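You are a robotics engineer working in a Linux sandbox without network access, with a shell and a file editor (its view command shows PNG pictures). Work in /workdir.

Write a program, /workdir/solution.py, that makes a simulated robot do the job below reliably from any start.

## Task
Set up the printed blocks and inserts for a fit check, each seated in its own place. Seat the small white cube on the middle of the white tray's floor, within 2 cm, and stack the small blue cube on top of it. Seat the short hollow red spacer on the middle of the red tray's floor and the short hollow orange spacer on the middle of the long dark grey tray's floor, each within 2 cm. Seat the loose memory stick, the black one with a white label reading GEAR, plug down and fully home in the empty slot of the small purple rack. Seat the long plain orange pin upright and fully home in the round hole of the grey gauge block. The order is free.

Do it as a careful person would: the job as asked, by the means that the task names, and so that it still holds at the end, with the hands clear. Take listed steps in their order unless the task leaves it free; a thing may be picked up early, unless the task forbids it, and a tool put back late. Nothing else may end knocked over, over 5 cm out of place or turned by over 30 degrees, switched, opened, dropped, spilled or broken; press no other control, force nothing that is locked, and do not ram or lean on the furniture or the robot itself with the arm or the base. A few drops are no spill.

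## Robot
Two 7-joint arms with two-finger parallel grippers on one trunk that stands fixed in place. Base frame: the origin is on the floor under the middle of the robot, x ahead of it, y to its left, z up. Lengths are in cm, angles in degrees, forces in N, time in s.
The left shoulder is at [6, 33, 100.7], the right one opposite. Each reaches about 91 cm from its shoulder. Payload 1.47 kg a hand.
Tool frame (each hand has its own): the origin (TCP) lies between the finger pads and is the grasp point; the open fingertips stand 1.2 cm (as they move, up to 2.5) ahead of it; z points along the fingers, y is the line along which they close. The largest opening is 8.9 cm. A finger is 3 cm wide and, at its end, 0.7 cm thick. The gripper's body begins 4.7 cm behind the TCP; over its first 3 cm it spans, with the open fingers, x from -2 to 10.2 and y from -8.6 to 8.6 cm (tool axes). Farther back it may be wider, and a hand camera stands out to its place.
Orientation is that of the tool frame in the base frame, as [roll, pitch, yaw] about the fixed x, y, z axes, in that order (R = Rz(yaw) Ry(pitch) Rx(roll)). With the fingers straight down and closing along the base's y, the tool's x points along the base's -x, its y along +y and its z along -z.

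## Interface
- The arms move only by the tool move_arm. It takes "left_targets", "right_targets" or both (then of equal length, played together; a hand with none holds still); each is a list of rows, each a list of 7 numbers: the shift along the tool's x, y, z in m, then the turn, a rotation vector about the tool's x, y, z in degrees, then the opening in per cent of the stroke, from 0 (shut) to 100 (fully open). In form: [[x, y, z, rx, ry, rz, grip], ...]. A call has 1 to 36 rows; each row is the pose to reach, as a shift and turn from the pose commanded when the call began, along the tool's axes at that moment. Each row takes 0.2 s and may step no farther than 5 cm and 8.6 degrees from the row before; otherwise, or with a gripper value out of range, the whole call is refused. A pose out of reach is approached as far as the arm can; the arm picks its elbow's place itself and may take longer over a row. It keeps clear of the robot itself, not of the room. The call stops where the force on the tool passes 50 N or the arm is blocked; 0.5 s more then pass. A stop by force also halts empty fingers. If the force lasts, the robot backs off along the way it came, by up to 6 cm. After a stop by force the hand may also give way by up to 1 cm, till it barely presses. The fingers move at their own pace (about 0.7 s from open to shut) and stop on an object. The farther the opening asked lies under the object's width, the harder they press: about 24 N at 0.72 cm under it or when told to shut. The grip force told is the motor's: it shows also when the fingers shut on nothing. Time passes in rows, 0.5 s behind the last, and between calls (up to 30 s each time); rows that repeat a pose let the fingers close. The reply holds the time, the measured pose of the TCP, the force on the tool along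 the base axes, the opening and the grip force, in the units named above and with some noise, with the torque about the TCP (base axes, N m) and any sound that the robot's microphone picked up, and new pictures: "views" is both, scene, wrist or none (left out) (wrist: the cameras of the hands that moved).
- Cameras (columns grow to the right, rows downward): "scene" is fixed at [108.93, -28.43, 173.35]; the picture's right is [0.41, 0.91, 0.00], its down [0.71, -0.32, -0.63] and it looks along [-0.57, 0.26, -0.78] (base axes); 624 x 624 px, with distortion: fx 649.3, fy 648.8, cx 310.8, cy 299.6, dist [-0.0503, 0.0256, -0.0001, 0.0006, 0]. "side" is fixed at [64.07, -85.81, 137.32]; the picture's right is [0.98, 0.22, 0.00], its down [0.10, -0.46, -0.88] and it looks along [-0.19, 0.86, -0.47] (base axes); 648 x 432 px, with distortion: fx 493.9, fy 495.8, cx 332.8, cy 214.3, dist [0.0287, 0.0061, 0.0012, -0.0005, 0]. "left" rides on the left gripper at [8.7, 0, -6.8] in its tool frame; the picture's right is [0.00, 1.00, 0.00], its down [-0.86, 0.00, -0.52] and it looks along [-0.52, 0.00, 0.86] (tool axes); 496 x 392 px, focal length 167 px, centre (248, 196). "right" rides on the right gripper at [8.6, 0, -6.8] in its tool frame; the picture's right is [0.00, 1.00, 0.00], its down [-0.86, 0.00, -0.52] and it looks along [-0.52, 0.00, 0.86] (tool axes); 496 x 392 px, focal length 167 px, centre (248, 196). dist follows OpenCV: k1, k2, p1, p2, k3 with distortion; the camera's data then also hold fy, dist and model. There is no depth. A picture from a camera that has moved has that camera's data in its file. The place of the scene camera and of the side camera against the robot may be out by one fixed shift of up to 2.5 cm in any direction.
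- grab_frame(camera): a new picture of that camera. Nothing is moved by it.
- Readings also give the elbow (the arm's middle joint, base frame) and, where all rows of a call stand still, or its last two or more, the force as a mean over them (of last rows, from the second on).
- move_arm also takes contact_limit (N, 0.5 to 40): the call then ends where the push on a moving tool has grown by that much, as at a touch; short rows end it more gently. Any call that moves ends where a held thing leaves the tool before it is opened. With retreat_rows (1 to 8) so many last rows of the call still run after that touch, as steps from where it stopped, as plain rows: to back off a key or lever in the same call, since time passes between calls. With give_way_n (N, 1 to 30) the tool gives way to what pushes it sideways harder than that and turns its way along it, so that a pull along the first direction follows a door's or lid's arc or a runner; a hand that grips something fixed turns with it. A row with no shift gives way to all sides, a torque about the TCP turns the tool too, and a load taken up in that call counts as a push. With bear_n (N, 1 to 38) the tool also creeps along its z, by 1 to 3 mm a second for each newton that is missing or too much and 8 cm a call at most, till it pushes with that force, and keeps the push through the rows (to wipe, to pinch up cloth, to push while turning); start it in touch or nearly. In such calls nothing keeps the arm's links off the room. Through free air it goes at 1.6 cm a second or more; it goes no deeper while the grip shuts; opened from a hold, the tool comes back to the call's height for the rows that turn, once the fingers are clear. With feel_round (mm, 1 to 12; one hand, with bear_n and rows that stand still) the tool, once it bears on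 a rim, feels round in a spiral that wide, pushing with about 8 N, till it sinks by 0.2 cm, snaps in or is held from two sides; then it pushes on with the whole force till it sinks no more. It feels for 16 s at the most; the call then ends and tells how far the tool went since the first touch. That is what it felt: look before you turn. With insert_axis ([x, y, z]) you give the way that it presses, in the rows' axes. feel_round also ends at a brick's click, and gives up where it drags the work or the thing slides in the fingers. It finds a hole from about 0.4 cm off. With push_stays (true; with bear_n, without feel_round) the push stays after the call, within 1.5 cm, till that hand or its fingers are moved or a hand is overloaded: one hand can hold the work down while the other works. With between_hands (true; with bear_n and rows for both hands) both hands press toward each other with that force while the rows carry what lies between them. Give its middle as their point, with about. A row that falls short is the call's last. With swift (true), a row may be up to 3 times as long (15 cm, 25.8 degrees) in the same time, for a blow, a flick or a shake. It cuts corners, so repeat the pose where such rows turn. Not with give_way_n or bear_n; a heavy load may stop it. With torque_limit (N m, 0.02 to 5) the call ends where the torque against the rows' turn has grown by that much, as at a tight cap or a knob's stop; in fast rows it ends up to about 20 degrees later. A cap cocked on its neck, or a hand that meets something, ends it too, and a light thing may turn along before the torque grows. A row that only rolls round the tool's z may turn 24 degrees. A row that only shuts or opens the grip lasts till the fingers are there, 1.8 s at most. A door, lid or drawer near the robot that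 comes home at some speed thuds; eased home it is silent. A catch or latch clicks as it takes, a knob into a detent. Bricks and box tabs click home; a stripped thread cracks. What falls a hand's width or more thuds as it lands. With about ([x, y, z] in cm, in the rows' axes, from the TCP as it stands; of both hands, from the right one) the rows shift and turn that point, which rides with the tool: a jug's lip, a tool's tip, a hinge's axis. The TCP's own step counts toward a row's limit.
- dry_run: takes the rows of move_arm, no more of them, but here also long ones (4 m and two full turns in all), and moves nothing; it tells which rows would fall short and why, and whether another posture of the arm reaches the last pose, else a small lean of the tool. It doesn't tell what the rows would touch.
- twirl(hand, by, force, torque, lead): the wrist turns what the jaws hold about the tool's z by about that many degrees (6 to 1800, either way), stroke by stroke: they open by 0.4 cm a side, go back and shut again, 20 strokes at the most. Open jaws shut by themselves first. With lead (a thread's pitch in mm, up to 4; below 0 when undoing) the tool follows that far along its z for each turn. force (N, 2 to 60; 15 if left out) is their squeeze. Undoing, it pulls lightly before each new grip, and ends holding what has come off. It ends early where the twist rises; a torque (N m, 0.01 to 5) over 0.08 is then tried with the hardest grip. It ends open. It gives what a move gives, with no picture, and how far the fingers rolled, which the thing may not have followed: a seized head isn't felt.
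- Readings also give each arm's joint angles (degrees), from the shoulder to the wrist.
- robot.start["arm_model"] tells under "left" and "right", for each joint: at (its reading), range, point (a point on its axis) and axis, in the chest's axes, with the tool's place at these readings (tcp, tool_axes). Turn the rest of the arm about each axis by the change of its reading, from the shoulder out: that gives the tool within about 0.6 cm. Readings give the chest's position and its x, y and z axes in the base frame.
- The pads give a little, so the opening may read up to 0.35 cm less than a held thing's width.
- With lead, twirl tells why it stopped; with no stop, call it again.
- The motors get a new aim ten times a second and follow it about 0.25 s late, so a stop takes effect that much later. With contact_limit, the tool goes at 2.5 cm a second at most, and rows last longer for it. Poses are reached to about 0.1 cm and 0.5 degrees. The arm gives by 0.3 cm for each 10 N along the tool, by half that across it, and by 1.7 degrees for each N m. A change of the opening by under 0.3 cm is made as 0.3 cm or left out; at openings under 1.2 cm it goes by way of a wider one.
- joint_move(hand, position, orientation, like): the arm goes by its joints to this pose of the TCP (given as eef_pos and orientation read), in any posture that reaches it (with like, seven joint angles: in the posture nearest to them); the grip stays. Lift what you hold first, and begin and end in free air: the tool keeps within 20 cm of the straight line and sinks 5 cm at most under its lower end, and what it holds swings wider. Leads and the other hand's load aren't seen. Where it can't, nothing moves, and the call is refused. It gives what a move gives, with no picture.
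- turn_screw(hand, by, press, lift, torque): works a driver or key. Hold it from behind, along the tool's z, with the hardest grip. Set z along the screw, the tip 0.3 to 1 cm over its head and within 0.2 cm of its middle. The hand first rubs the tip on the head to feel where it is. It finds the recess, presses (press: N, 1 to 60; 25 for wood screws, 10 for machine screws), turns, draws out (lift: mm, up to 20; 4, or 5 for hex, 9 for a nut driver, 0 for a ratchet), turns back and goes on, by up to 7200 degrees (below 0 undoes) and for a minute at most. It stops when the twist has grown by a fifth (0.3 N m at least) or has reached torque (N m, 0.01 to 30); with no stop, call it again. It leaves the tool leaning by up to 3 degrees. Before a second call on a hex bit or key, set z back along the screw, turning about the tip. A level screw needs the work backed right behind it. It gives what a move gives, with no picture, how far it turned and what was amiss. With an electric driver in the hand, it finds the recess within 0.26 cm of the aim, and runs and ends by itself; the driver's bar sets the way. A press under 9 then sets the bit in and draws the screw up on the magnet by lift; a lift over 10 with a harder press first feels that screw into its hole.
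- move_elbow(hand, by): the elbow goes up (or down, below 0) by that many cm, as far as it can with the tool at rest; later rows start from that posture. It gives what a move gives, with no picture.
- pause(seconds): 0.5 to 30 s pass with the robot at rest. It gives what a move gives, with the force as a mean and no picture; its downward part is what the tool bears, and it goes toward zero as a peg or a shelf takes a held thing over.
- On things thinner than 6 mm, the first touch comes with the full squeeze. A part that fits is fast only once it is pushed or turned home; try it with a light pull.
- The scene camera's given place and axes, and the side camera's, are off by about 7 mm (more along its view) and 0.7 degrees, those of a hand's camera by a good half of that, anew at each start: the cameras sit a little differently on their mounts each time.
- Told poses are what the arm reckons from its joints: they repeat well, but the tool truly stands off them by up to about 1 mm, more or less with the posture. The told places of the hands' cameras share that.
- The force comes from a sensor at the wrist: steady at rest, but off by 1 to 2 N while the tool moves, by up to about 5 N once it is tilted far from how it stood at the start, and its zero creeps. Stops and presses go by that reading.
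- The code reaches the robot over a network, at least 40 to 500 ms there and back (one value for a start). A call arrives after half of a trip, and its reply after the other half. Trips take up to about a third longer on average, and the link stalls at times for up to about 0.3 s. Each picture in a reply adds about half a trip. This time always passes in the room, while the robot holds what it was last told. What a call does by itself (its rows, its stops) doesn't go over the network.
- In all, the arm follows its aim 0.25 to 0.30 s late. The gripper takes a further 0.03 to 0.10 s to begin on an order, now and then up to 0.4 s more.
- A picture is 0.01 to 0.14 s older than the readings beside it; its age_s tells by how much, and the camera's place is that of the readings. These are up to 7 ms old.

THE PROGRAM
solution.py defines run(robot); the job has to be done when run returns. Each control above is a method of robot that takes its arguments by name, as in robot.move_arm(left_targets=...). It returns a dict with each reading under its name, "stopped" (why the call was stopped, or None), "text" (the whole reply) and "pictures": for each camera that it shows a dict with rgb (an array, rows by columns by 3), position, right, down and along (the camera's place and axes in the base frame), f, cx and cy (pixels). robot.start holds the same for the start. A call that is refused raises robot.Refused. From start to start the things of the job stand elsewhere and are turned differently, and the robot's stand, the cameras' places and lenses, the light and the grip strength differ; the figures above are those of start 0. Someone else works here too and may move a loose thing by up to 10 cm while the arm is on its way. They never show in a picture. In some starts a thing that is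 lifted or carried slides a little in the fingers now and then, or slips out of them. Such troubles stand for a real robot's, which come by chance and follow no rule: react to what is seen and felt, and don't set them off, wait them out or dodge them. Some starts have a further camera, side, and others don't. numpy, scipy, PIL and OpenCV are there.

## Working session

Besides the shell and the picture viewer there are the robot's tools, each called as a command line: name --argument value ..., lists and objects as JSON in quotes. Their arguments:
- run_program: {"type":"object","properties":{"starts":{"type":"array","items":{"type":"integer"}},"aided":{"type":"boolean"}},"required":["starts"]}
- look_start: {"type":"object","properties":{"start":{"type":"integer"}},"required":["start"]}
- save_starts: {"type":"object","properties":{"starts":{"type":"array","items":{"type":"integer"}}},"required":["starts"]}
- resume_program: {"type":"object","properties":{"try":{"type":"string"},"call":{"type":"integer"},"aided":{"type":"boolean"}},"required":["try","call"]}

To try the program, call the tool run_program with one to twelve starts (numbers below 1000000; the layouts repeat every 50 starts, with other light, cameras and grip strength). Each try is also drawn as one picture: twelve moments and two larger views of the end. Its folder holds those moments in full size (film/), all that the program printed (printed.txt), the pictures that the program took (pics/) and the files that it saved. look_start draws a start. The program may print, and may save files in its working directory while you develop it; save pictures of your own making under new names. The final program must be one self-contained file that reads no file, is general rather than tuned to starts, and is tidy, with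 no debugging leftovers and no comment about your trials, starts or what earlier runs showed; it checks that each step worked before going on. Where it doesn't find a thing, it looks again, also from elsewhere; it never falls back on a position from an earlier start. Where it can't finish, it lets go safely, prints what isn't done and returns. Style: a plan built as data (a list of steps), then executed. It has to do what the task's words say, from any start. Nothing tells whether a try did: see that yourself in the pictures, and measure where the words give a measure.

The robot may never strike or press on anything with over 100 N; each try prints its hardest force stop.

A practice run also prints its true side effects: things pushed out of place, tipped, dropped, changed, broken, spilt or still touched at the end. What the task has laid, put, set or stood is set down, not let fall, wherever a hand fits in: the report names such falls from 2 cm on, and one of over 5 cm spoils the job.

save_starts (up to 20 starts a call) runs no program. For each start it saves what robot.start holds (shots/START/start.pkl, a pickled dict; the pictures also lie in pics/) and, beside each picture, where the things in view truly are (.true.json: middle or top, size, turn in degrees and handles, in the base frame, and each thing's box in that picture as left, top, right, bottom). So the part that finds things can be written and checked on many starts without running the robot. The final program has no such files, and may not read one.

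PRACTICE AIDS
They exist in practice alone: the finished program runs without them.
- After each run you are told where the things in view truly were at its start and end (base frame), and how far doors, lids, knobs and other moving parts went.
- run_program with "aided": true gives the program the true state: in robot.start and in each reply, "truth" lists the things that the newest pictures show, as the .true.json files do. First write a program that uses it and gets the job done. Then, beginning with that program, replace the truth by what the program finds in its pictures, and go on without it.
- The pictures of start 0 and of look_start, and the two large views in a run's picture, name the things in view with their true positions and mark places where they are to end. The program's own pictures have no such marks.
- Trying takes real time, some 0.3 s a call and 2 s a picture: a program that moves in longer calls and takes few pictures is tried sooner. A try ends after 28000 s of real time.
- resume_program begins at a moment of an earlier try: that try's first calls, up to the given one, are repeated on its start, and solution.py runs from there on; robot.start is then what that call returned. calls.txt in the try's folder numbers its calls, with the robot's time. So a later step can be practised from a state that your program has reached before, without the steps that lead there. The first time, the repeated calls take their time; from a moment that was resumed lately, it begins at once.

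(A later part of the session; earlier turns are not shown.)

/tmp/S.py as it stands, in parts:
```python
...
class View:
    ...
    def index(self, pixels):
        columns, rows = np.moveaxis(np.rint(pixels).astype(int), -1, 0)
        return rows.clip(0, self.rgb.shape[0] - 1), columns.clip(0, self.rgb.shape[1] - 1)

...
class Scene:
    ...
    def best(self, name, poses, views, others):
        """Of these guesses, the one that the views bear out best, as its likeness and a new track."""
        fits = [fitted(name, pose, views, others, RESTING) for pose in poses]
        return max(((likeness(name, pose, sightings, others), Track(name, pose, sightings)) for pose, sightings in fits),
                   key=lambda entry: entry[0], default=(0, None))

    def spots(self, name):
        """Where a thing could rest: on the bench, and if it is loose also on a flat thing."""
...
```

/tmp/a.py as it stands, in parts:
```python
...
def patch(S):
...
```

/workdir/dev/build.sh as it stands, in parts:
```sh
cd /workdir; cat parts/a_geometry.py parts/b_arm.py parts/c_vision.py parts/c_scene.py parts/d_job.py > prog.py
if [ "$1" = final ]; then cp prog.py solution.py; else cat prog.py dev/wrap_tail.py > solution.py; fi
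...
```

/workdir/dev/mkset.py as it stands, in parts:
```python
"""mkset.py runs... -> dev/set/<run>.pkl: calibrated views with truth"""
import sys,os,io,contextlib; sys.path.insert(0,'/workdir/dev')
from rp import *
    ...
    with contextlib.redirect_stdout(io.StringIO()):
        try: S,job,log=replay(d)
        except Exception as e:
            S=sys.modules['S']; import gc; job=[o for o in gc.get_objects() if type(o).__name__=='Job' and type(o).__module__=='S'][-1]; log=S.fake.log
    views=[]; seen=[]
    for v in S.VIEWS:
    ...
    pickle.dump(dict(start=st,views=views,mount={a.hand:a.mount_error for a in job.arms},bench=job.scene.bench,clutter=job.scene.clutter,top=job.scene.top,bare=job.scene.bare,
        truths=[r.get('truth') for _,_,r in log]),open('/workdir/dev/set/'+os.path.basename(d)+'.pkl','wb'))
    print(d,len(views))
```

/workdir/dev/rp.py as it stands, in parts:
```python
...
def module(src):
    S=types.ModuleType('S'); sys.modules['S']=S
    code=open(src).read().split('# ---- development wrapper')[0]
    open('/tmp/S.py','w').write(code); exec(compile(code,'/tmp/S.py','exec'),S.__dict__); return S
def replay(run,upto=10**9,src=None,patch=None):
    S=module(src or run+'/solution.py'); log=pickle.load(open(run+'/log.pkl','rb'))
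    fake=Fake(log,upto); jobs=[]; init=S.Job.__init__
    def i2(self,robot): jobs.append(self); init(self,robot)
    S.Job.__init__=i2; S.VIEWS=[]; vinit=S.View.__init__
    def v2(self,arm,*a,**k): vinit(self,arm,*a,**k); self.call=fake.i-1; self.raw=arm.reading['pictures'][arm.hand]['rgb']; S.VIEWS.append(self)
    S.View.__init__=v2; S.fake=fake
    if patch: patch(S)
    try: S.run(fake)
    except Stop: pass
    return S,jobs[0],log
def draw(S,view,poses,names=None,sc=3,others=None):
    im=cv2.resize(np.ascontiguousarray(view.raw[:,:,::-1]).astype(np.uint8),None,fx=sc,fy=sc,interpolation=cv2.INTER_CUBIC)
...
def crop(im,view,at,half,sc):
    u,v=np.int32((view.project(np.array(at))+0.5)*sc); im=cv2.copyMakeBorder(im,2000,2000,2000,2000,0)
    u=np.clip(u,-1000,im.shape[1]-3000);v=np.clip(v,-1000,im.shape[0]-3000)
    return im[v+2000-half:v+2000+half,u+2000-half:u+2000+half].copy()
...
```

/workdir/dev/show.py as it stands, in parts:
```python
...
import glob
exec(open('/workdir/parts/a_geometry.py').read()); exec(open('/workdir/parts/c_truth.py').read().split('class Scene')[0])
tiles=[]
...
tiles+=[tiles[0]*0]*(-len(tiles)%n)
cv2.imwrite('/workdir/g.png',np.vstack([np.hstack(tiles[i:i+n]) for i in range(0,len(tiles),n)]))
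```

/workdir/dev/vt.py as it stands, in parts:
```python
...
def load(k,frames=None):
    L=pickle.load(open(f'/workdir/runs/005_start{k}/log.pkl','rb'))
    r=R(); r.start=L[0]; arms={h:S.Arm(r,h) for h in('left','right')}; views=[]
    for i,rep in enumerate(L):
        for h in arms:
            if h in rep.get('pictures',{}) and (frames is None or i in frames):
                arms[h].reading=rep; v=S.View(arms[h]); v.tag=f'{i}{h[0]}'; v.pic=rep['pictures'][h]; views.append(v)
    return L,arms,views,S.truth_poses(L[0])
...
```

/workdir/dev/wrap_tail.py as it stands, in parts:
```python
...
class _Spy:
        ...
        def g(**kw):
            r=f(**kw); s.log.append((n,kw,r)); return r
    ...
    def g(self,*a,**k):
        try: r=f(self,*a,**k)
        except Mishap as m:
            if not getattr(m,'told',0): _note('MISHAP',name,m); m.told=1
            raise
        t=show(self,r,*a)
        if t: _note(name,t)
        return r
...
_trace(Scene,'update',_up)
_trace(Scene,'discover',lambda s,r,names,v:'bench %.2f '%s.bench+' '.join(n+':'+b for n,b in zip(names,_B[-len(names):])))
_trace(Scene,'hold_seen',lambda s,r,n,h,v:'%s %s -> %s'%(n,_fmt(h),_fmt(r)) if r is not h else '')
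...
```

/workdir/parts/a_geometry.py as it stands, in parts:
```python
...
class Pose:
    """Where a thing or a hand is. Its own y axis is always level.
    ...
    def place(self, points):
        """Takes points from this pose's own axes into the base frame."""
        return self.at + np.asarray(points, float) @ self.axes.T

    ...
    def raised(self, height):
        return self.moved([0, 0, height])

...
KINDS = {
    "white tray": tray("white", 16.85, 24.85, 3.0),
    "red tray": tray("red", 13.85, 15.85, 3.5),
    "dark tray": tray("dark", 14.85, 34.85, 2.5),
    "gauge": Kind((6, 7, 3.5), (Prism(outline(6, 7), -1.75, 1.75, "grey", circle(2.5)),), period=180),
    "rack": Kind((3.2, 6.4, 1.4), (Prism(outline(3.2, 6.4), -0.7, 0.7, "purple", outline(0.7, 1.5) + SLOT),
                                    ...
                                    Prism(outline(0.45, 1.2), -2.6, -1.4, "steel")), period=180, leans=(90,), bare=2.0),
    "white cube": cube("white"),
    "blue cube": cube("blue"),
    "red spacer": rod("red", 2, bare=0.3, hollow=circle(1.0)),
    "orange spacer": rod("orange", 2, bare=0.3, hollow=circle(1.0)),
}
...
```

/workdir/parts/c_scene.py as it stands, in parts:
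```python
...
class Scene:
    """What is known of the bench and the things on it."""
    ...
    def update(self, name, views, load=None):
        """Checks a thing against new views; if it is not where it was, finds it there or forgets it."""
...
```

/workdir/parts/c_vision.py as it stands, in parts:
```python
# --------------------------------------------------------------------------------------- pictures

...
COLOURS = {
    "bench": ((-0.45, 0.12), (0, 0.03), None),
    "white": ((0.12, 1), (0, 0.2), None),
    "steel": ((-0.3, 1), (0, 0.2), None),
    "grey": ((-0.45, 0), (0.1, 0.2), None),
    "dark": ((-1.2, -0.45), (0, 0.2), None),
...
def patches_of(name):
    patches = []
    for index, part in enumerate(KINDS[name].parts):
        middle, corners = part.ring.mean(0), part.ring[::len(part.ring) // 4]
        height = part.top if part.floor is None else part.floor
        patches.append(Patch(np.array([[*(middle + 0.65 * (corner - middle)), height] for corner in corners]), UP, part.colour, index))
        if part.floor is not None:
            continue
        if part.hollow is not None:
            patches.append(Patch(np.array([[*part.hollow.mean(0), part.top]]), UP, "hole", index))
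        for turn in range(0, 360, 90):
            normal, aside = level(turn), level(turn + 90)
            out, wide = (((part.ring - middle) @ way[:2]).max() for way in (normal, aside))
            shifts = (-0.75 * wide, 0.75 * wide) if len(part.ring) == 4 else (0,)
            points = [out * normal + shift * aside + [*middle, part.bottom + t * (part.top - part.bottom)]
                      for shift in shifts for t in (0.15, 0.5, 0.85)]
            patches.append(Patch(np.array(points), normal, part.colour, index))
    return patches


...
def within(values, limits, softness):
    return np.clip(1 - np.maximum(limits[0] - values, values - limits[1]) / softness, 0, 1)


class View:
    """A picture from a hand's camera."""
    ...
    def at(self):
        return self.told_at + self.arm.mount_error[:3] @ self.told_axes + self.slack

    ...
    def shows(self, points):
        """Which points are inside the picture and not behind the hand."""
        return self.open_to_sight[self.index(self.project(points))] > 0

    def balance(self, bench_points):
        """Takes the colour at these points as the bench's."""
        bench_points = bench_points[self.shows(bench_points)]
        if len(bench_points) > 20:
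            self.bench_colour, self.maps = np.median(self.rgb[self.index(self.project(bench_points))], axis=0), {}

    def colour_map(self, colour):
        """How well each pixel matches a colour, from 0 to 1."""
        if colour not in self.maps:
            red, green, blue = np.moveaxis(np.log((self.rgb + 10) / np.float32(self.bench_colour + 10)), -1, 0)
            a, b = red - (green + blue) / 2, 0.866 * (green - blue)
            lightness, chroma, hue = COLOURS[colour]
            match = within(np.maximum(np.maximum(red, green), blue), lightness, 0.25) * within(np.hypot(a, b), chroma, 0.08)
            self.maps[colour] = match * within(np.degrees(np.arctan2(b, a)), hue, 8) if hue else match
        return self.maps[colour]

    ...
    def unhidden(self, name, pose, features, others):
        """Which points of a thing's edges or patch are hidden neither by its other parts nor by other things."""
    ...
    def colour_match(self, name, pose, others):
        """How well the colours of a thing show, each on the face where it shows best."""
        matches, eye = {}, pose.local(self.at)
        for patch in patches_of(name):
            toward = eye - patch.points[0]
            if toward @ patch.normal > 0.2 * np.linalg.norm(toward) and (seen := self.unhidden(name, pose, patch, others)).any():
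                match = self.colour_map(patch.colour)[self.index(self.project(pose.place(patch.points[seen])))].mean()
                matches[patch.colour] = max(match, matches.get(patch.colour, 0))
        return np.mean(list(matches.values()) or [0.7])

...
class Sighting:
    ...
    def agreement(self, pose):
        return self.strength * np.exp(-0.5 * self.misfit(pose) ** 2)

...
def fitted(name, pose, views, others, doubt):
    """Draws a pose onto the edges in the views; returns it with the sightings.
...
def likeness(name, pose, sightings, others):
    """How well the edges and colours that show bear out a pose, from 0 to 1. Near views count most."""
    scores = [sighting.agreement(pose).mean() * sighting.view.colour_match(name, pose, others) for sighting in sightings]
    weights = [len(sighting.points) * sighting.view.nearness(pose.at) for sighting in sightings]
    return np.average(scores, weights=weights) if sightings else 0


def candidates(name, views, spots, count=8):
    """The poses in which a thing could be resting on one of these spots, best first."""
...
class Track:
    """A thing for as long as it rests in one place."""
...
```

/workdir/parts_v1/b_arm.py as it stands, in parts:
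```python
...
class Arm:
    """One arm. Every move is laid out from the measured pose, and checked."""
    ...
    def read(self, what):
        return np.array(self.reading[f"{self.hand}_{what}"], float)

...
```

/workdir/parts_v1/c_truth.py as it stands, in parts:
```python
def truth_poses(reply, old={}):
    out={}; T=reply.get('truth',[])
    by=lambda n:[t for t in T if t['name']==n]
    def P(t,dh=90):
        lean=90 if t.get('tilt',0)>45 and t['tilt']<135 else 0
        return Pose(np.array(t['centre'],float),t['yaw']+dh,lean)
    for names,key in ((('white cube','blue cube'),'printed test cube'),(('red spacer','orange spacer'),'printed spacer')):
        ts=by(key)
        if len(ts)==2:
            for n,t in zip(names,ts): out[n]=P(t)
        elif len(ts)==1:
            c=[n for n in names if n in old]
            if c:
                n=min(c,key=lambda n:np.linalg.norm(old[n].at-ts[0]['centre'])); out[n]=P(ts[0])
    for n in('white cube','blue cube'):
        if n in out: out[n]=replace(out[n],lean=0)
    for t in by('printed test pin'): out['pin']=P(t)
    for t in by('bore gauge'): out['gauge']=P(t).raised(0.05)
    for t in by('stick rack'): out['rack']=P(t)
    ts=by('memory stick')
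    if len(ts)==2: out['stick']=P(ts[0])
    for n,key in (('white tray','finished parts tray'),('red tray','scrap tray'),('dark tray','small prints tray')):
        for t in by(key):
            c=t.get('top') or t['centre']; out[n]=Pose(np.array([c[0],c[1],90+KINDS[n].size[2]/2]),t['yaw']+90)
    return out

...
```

```bash
cd /workdir; cat > dev/ev.py <<'EOF'
import sys,glob,time; sys.path.insert(0,'/workdir/dev')
from rp import *
from dataclasses import replace
open('/tmp/prog_ev.py','w').write(''.join(open('/workdir/parts/'+f).read() for f in ('a_geometry.py','b_arm.py','c_vision.py','c_scene.py')))
S=module('/tmp/prog_ev.py')
def tposes(T,old):
    out={}; by=lambda n:[t for t in T if t['name']==n]
    P=lambda t:S.Pose(np.array(t['centre'],float),t['yaw']+90,90 if 45<t.get('tilt',0)<135 else 0)
    for names,key in ((('white cube','blue cube'),'printed test cube'),(('red spacer','orange spacer'),'printed spacer')):
        ts=by(key)
        if len(ts)==2: out.update({n:P(t) for n,t in zip(names,ts)})
        elif len(ts)==1:
            c=[n for n in names if n in old]
            if c: out[min(c,key=lambda n:np.linalg.norm(old[n].at-ts[0]['centre']))]=P(ts[0])
    for n in('white cube','blue cube'):
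        if n in out: out[n]=replace(out[n],lean=0)
    for t in by('printed test pin'): out['pin']=P(t)
    for t in by('bore gauge'): out['gauge']=P(t).raised(0.05)
    for t in by('stick rack'): out['rack']=P(t)
    rack={**old,**out}.get('rack')
    for t in by('memory stick'):
        if rack is None or np.linalg.norm(rack.place([0,-1.7,2.3])-t['centre'])>0.5: out['stick']=P(t)
    for n,key in (('white tray','finished parts tray'),('red tray','scrap tray'),('dark tray','small prints tray')):
        for t in by(key):
            c=t.get('top') or t['centre']; out[n]=S.Pose(np.array([c[0],c[1],90+S.KINDS[n].size[2]/2]),t['yaw']+90)
    return out
class R: pass
def cases(pattern='*'):
    for f in sorted(glob.glob('/workdir/dev/set/'+pattern+'.pkl')):
        D=pickle.load(open(f,'rb')); r=R(); r.start=D['start']; arms={h:S.Arm(r,h) for h in('left','right')}
        for h in arms: arms[h].mount_error=D['mount'][h]
        sc=S.Scene.__new__(S.Scene); sc.arms=list(arms.values()); sc.past=[]; sc.last={}; sc.bench=D['bench']; sc.clutter=D['clutter']; sc.top=D['top']; sc.bare=D['bare']
        old={}; k=0
        for d in D['views']:
            while k<=d['call']:
                old.update(tposes(D['truths'][k] or [],old)); k+=1
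            a=arms[d['hand']]; a.reading=d['reading']; v=S.View(a); v.raw=d['reading']['pictures'][a.hand]['rgb']; v.tag=f.split('start')[1][:-4]+':%d'%d['call']
            P={n:p.raised(sc.bench-90) for n,p in old.items()}
            held=[n for n,p in P.items() if np.linalg.norm(p.at-v.hand.at)<5 and v.opening<3]
            sc.tracks={n:S.Track(n,p,[]) for n,p in P.items() if n not in held}; sc.balance([v])
            yield sc,v,P,held
def close(v,at):
    d=v.at-at; return np.linalg.norm(d)<min(35,2*d[2])
EOF
cat > /tmp/e1.py <<'EOF'
import sys; sys.path.insert(0,'/workdir/dev')
from ev import *
res={}
for sc,v,P,held in cases():
    for n,p in P.items():
        if n in held or not v.shows(p.at[None])[0] or np.linalg.norm(v.at-p.at)>35: continue
        q,sg=S.fitted(n,p,[v],P,S.RESTING)
        if not sg: continue
        res.setdefault(n+(' lying' if p.lying else ''),[]).append((S.likeness(n,q,sg,P),sg[0].agreement(q).mean(),v.colour_match(n,q,P),v.tag,close(v,p.at),np.linalg.norm(q.at-p.at)))
for n,r in res.items():
    r=[x for x in r if x[4] or n=='stick']; r.sort(); a=np.array([x[:3] for x in r])
    print('%-14s n=%3d'%(n,len(r)),'score',np.percentile(a[:,0],[2,10,50]),'edge',np.percentile(a[:,1],[2,10,50]),'col',np.percentile(a[:,2],[2,10,50]),' '.join('%s(%.2f,%.2f)'%(x[3],x[1],x[2]) for x in r[:4]))
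EOF
time python3 /tmp/e1.py
```

```text
white cube     n= 83 score [0.   0.06 0.41] edge [0.23 0.37 0.64] col [0.   0.11 0.78] 54:138(0.65,0.00) 51:122(0.73,0.00) 51:101(0.84,0.00) 52:224(0.68,0.04)
blue cube      n= 76 score [0.19 0.37 0.68] edge [0.27 0.45 0.68] col [0.5  0.85 1.  ] 51:28(0.16,0.58) 51:19(0.26,0.67) 51:15(0.40,0.50) 51:101(0.31,0.67)
pin            n= 66 score [0.17 0.72 0.8 ] edge [0.17 0.72 0.8 ] col [1. 1. 1.] 53:20(0.10,1.00) 51:19(0.16,1.00) 51:12(0.19,1.00) 53:35(0.52,1.00)
gauge          n= 77 score [0.04 0.31 0.65] edge [0.15 0.41 0.67] col [0.17 0.81 1.  ] 50:271(0.71,0.00) 53:20(0.19,0.08) 53:48(0.13,0.41) 53:29(0.22,0.25)
rack           n= 82 score [0.09 0.14 0.64] edge [0.3  0.4  0.72] col [0.23 0.36 0.88] 51:110(0.42,0.14) 55:141(0.40,0.17) 51:39(0.37,0.27) 51:59(0.31,0.35)
stick lying    n= 40 score [0.17 0.36 0.67] edge [0.23 0.38 0.69] col [0.71 0.89 1.  ] 53:48(0.18,0.86) 51:12(0.29,0.59) 53:35(0.25,0.92) 51:19(0.36,0.75)
dark tray      n= 22 score [0.34 0.44 0.66] edge [0.4  0.44 0.75] col [0.75 0.8  1.  ] 51:97(0.40,0.79) 51:90(0.41,0.93) 53:87(0.43,1.00) 53:20(0.51,1.00)
red spacer     n= 46 score [0.05 0.1  0.77] edge [0.14 0.21 0.77] col [0.36 0.5  1.  ] 53:58(0.18,0.25) 51:39(0.11,0.47) 53:73(0.14,0.38) 55:141(0.17,0.50)
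orange spacer  n= 42 score [0.04 0.06 0.79] edge [0.09 0.17 0.8 ] col [0.25 0.5  1.  ] 55:96(0.15,0.25) 51:97(0.17,0.25) 51:12(0.09,0.50) 51:19(0.09,0.49)
white tray     n= 88 score [0.21 0.32 0.81] edge [0.31 0.42 0.86] col [0.54 0.76 1.  ] 55:29(0.38,0.55) 55:79(0.41,0.50) 51:28(0.26,0.83) 51:48(0.29,0.80)
red tray       n= 62 score [0.19 0.44 0.82] edge [0.19 0.44 0.83] col [0.87 1.   1.  ] 53:48(0.08,0.86) 51:35(0.17,1.00) 51:54(0.28,1.00) 51:68(0.37,1.00)
stick          n= 27 score [0.15 0.35 0.46] edge [0.39 0.42 0.56] col [0.25 0.69 1.  ] 55:130(0.61,0.00) 50:286(0.60,0.48) 52:186(0.52,0.62) 54:178(0.44,0.83)
real	0m10.631s
user	0m10.355s
sys	0m0.204s
```

```bash
cd /workdir; cat > dev/evshow.py <<'EOF'
import sys; sys.path.insert(0,'/workdir/dev')
from ev import *
want=sys.argv[1:]; tiles={}
for st in {w.split(':')[0] for w in want}:
  for sc,v,P,held in cases('*start'+st):
    if v.tag in want:
        im=draw(S,v,{n:p for n,p in P.items()},sc=2); cv2.putText(im,v.tag,(5,770),0,0.8,(0,255,0),2); tiles[v.tag]=im
        print(v.tag,v.arm.hand,v.arm.mount_error*[1,1,1,57,57,57],'bench %.2f'%sc.bench)
t=[tiles[w] for w in want]; t+=[t[0]*0]*(len(t)%2)
cv2.imwrite('/workdir/g.png',np.vstack([np.hstack(t[i:i+2]) for i in range(0,len(t),2)]))
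EOF
python3 dev/evshow.py 51:12 53:20 51:97 55:96
```

```text
55:96 left [-0.1   0.37 -0.65 -0.39 -0.27 -0.16] bench 90.02
51:12 left [-0.55  0.56  0.23 -0.32  0.03 -0.04] bench 89.98
51:97 left [-0.55  0.56  0.23 -0.32  0.03 -0.04] bench 89.98
53:20 right [-0.11  0.21 -0.81 -0.12  0.02  0.26] bench 90.04
```

View /workdir/g.png

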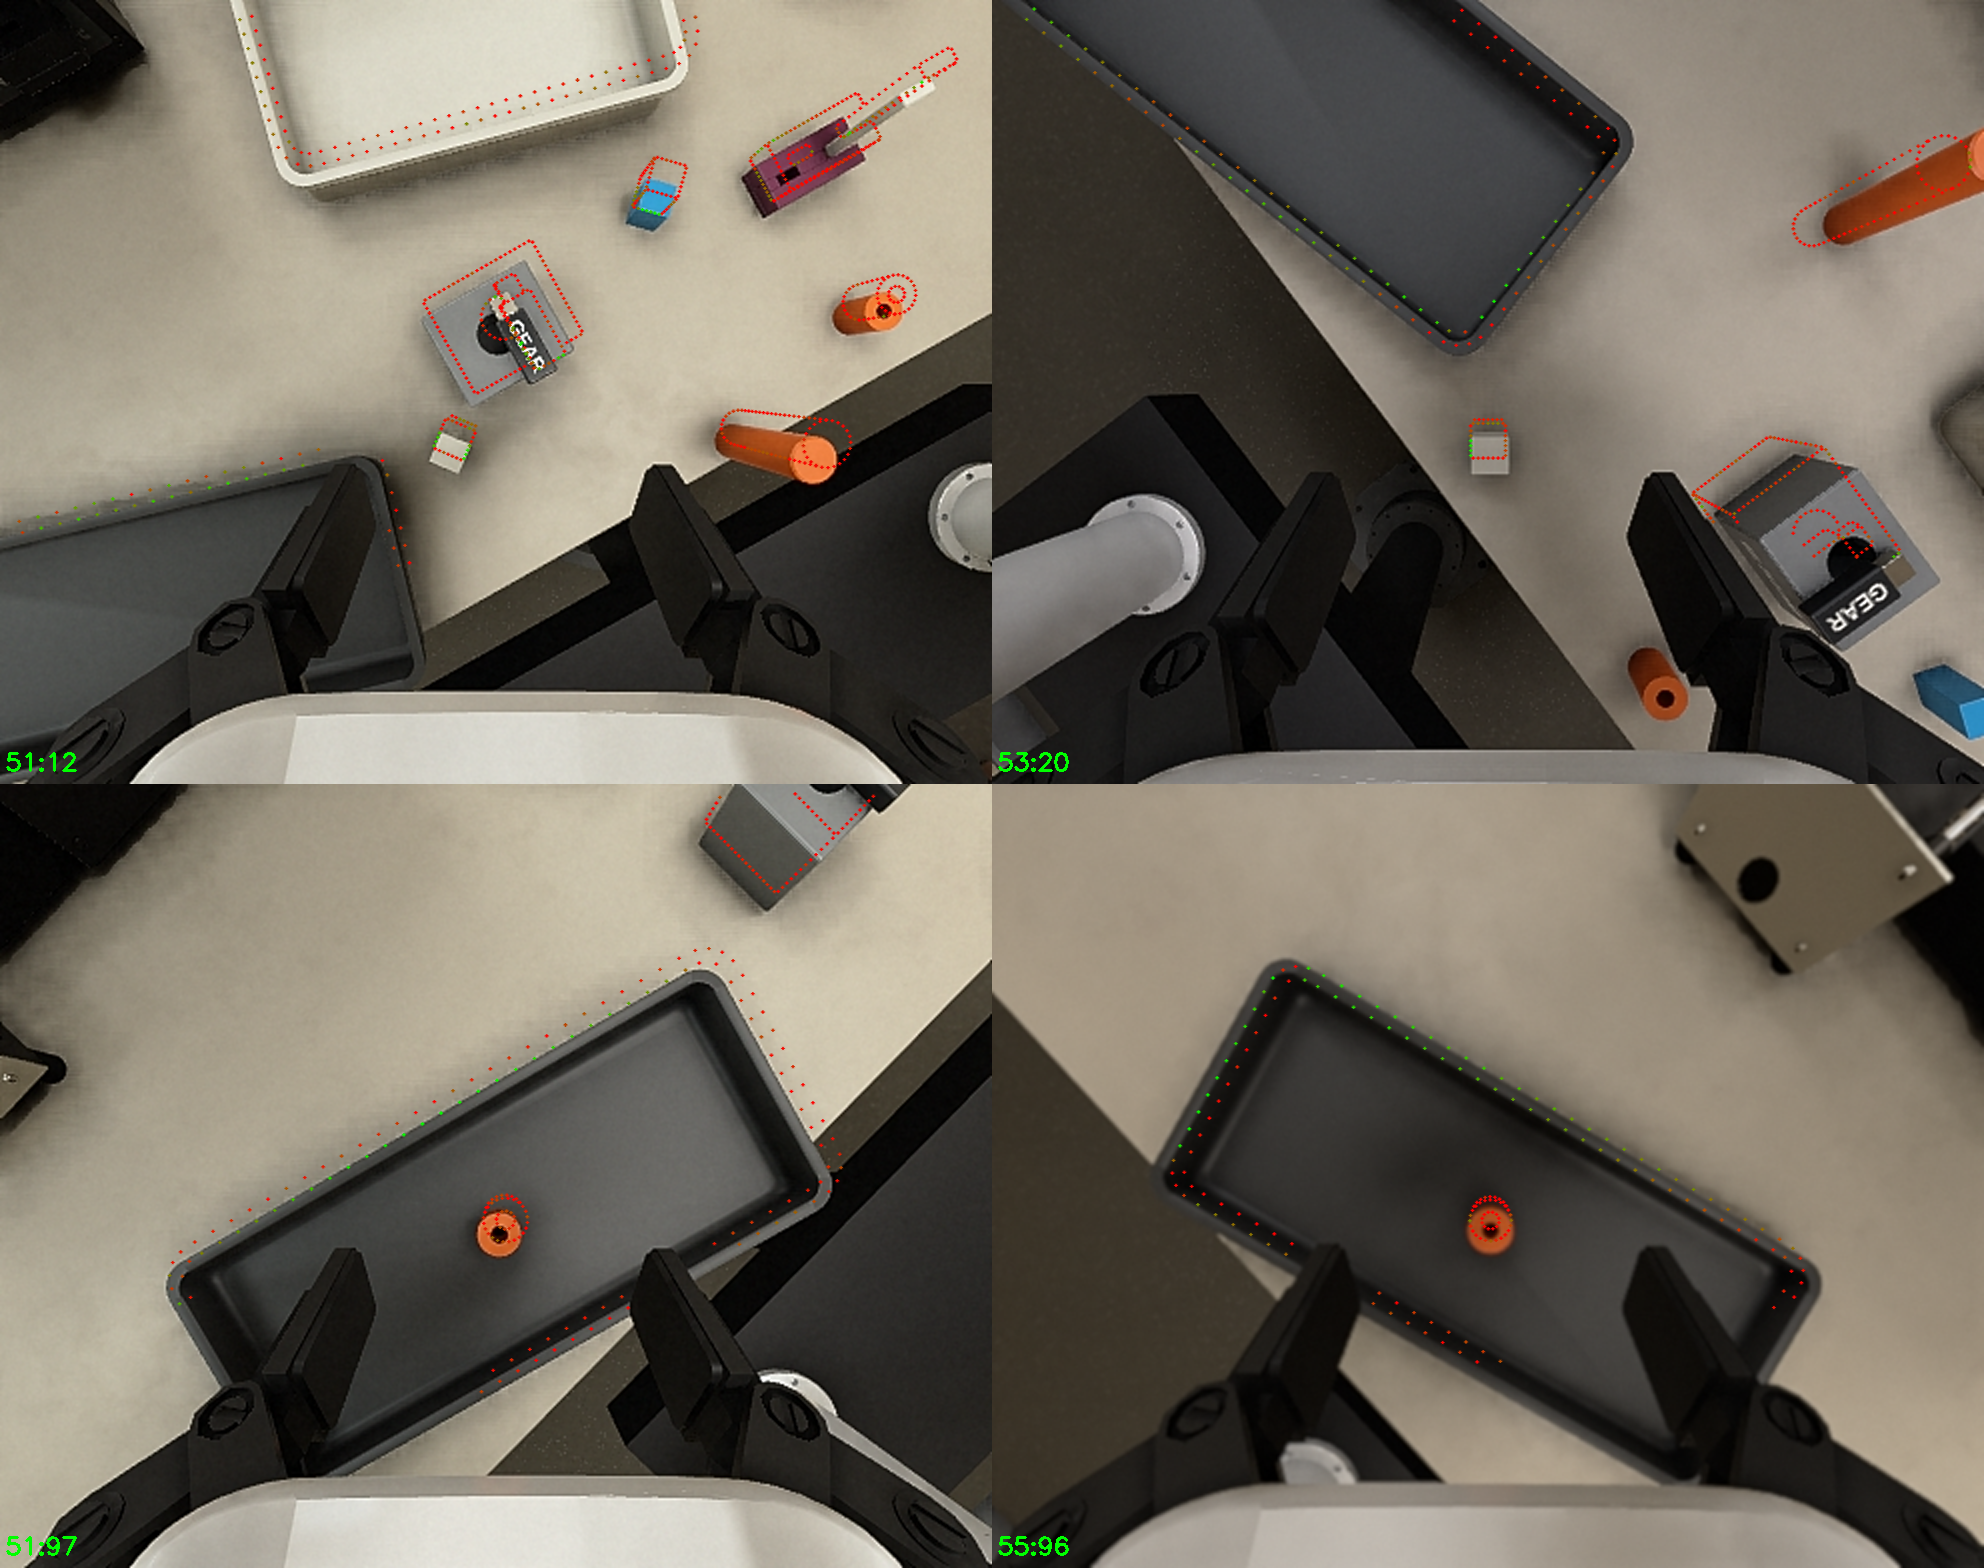

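```bash
cd /workdir; python3 - <<'EOF'
s=open('dev/rp.py').read()
s=s.replace("    except Stop: pass\n","    except Stop: pass\n    except Exception as e: print('replay ended by',repr(e))\n")
open('dev/rp.py','w').write(s)
s=open('dev/mkset.py').read()
a=s.index("        try: S,job"); b=s.index("    views=[]")
s=s[:a]+"        S,job,log=replay(d)\n"+s[b:]
open('dev/mkset.py','w').write(s)
EOF
(python3 dev/mkset.py runs/009_start51 runs/009_start53 & python3 dev/mkset.py runs/009_start55; wait); python3 /tmp/e1.py
```

```text
runs/009_start55 26
runs/009_start51 25
runs/009_start53 26
white cube     n= 81 score [0.03 0.06 0.57] edge [0.46 0.54 0.67] col [0.06 0.1  0.91] 54:138(0.65,0.00) 52:224(0.68,0.04) 55:138(0.51,0.07) 52:186(0.56,0.07)
blue cube      n= 75 score [0.55 0.65 0.73] edge [0.64 0.65 0.73] col [0.86 1.   1.  ] 50:166(0.71,0.67) 50:47(0.69,0.75) 54:52(0.59,0.99) 50:425(0.63,1.00)
pin            n= 67 score [0.73 0.75 0.82] edge [0.73 0.75 0.82] col [1. 1. 1.] 52:178(0.72,1.00) 50:12(0.73,1.00) 50:20(0.74,1.00) 50:244(0.75,1.00)
gauge          n= 76 score [0.42 0.54 0.68] edge [0.55 0.6  0.69] col [0.62 0.87 1.  ] 50:271(0.71,0.00) 54:138(0.76,0.45) 50:286(0.53,0.93) 55:29(0.50,1.00)
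rack           n= 84 score [0.25 0.5  0.7 ] edge [0.65 0.68 0.76] col [0.34 0.67 1.  ] 55:141(0.75,0.26) 50:434(0.67,0.33) 54:75(0.79,0.34) 6:51(0.75,0.42)
stick lying    n= 40 score [0.52 0.59 0.72] edge [0.52 0.62 0.72] col [0.89 0.97 1.  ] 50:47(0.47,0.97) 50:0(0.53,1.00) 6:91(0.58,1.00) 52:40(0.65,0.89)
dark tray      n= 22 score [0.61 0.65 0.85] edge [0.64 0.69 0.88] col [0.76 0.82 1.  ] 50:200(0.82,0.73) 6:20(0.63,1.00) 6:12(0.64,1.00) 50:249(0.68,1.00)
red spacer     n= 47 score [0.68 0.72 0.81] edge [0.68 0.72 0.81] col [1. 1. 1.] 50:153(0.68,1.00) 50:232(0.68,1.00) 50:185(0.69,1.00) 50:166(0.71,1.00)
orange spacer  n= 42 score [0.69 0.75 0.84] edge [0.73 0.75 0.84] col [0.94 1.   1.  ] 55:0(0.83,0.73) 55:15(0.71,1.00) 55:96(0.73,1.00) 50:279(0.73,1.00)
white tray     n= 86 score [0.46 0.68 0.87] edge [0.66 0.84 0.9 ] col [0.52 0.8  1.  ] 52:96(0.68,0.50) 55:29(0.84,0.50) 51:35(0.90,0.53) 6:116(0.51,1.00)
red tray       n= 61 score [0.68 0.77 0.85] edge [0.75 0.77 0.85] col [1. 1. 1.] 52:175(0.89,0.68) 54:75(0.66,1.00) 51:35(0.75,1.00) 55:48(0.75,1.00)
stick          n= 27 score [0.3  0.37 0.5 ] edge [0.39 0.42 0.57] col [0.55 0.74 1.  ] 50:286(0.60,0.48) 52:186(0.52,0.62) 54:178(0.44,0.83) 50:268(0.50,0.75)
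```

```bash
cd /workdir; python3 - <<'EOF'
p='parts/c_vision.py'; s=open(p).read()
s=s.replace('''            lightness, chroma, hue = COLOURS[colour]
            match = within(np.maximum(np.maximum(red, green), blue), lightness, 0.25) * within(np.hypot(a, b), chroma, 0.08)
''','''            light = np.maximum(np.maximum(red, green), blue)
            if colour == "white":       # which in a shadow is only lighter than what is round it
                light += cv2.medianBlur(np.uint8(-200 * light.clip(-0.6, 0)), 51) / np.float32(200)
            lightness, chroma, hue = COLOURS[colour]
            match = within(light, lightness, 0.25) * within(np.hypot(a, b), chroma, 0.08)
''')
s=s.replace("        for turn in range(0, 360, 90):\n            normal, aside","        for turn in range(0, 360, 90) if part.colour != \"white\" else ():\n            normal, aside")
s=s.replace('''            if toward @ patch.normal > 0.2 * np.linalg.norm(toward) and (seen := self.unhidden(name, pose, patch, others)).any():
''','''            if toward @ patch.normal > 0.2 * np.linalg.norm(toward) and (seen := self.unhidden(name, pose, patch, others)).mean() > 0.4:
''')
open(p,'w').write(s)
EOF
python3 /tmp/e1.py | grep -v "^blue\|^pin\|spacer"
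cat > /tmp/e2.py <<'EOF'
import sys; sys.path.insert(0,'/workdir/dev')
from ev import *
res={}; rng=np.random.default_rng(0)
for i,(sc,v,P,held) in enumerate(cases()):
    if i%2!=int(sys.argv[1]): continue
    for n in ('stick','white cube','red spacer','orange spacer','pin','blue cube'):
        if n in held or n not in P: continue
        sp=sc.spots(n); d=v.at-sp; sp=sp[np.linalg.norm(d,axis=1)<np.minimum(38,2*d[:,2])]
        far=sp[np.linalg.norm((sp-P[n].at)[:,:2],axis=1)>6]
        if len(far)==0: continue
        s,t=sc.best(n,S.candidates(n,[v],far),[v],P)
        res.setdefault(n,[]).append((s,v.tag,t and fmt(t.pose)))
pickle.dump(res,open('/tmp/e2_%s.pkl'%sys.argv[1],'wb'))
EOF
cat > /tmp/e2s.py <<'EOF'
import pickle,numpy as np
a,b=[pickle.load(open('/tmp/e2_%d.pkl'%i,'rb')) for i in (0,1)]
for n in a:
    r=sorted(a[n]+b[n],key=lambda x:-x[0]); print(n,len(r),np.percentile([x[0] for x in r],[50,90,98]).round(2),' '.join('%.2f %s %s'%x for x in r[:4]))
EOF
time (python3 /tmp/e2.py 0 & python3 /tmp/e2.py 1; wait); python3 /tmp/e2s.py
```

```text
white cube     n= 81 score [0.34 0.39 0.64] edge [0.46 0.54 0.67] col [0.7 0.7 1. ] 54:164(0.44,0.48) 53:98(0.46,0.70) 52:69(0.49,0.70) 55:67(0.50,0.70)
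gauge          n= 76 score [0.03 0.52 0.67] edge [0.55 0.6  0.69] col [0.03 0.87 1.  ] 50:271(0.71,0.00) 55:20(0.82,0.00) 51:97(0.75,0.07) 54:138(0.76,0.45)
rack           n= 84 score [0.46 0.59 0.73] edge [0.65 0.68 0.76] col [0.65 0.82 1.  ] 55:141(0.75,0.52) 50:434(0.67,0.67) 6:51(0.75,0.63) 51:39(0.69,0.74)
stick lying    n= 40 score [0.52 0.59 0.72] edge [0.52 0.62 0.72] col [0.89 0.96 1.  ] 50:47(0.47,0.95) 50:0(0.53,1.00) 6:91(0.58,1.00) 52:40(0.65,0.89)
dark tray      n= 22 score [0.51 0.64 0.85] edge [0.64 0.69 0.88] col [0.71 0.8  1.  ] 6:12(0.64,0.70) 50:200(0.82,0.73) 6:20(0.63,1.00) 50:249(0.68,1.00)
white tray     n= 86 score [0.56 0.77 0.86] edge [0.66 0.84 0.9 ] col [0.73 0.86 1.  ] 52:96(0.68,0.74) 6:116(0.51,1.00) 50:178(0.83,0.70) 6:15(0.61,1.00)
red tray       n= 61 score [0.68 0.77 0.85] edge [0.75 0.77 0.85] col [1. 1. 1.] 52:175(0.89,0.68) 54:75(0.66,1.00) 51:35(0.75,1.00) 55:48(0.75,1.00)
stick          n= 27 score [0.3  0.37 0.5 ] edge [0.39 0.42 0.57] col [0.55 0.74 1.  ] 50:286(0.60,0.48) 52:186(0.52,0.62) 54:178(0.44,0.83) 50:268(0.50,0.75)
stick 197 [0.39 0.54 0.64] 0.82 51:59 (34.17 -32.80 90.28 h270 l90) 0.69 50:434 (34.03 -18.07 90.38 h91 l90) 0.67 50:178 (87.46 -36.11 90.38 h-7 l90) 0.65 53:58 (55.55 -14.19 91.81 h91 l90)
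white cube 198 [0.31 0.46 0.59] 0.64 52:69 (72.65 -52.06 91.04 h32 l0) 0.63 53:73 (76.53 -50.39 91.01 h82 l0) 0.61 52:141 (71.86 -52.30 91.04 h27 l0) 0.61 51:76 (72.03 -50.40 90.88 h86 l0)
red spacer 197 [0.2  0.39 0.51] 0.57 53:58 (68.28 -34.45 94.71 h81 l90) 0.52 53:35 (80.80 -21.66 94.71 h81 l90) 0.52 51:15 (64.05 -28.02 91.43 h39 l90) 0.51 55:54 (57.73 -38.66 91.12 h170 l90)
orange spacer 197 [0.08 0.46 0.61] 0.66 53:66 (73.59 -50.80 91.21 h173 l90) 0.64 52:76 (76.47 -40.72 91.24 h114 l90) 0.63 6:110 (86.15 -50.72 91.19 h79 l90) 0.62 54:164 (72.12 -57.30 91.22 h16 l90)
pin 199 [0.14 0.37 0.49] 0.55 52:76 (80.48 -36.72 91.24 h128 l90) 0.54 53:73 (73.14 -52.34 91.21 h160 l90) 0.54 52:129 (44.85 1.31 91.24 h57 l90) 0.51 6:110 (84.52 -48.37 91.19 h79 l90)
blue cube 198 [0.   0.   0.11] 0.13 54:71 (85.15 1.48 91.02 h72 l0) 0.12 54:35 (85.12 1.47 91.02 h72 l0) 0.12 51:35 (86.30 -1.70 90.88 h33 l0) 0.11 51:54 (86.21 -1.64 90.88 h37 l0)
real	1m3.037s
user	2m2.667s
sys	0m2.467s
```

```bash
cd /workdir; cat > /tmp/e3.py <<'EOF'
import sys; sys.path.insert(0,'/workdir/dev')
from ev import *
t=[]
for sc,v,P,held in cases():
    n='stick'; p=P.get(n)
    if not p or p.lying or n in held or not v.shows(p.at[None])[0] or np.linalg.norm(v.at-p.at)>30: continue
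    q,sg=S.fitted(n,p,[v],P,S.RESTING)
    if not sg: continue
    im=crop(draw(S,v,{**P,n:q},[n],sc=5),v,p.at,140,5); cv2.putText(im,'%s %.2f %.2f'%(v.tag,sg[0].agreement(q).mean(),v.colour_match(n,q,P)),(3,14),0,0.5,(255,255,0),1); t.append(im)
t=t[:15]; t+=[t[0]*0]*(-len(t)%5)
cv2.imwrite('g.png',np.vstack([np.hstack(t[i:i+5]) for i in range(0,len(t),5)]))
EOF
python3 /tmp/e3.py
```

```text
(no output)
```

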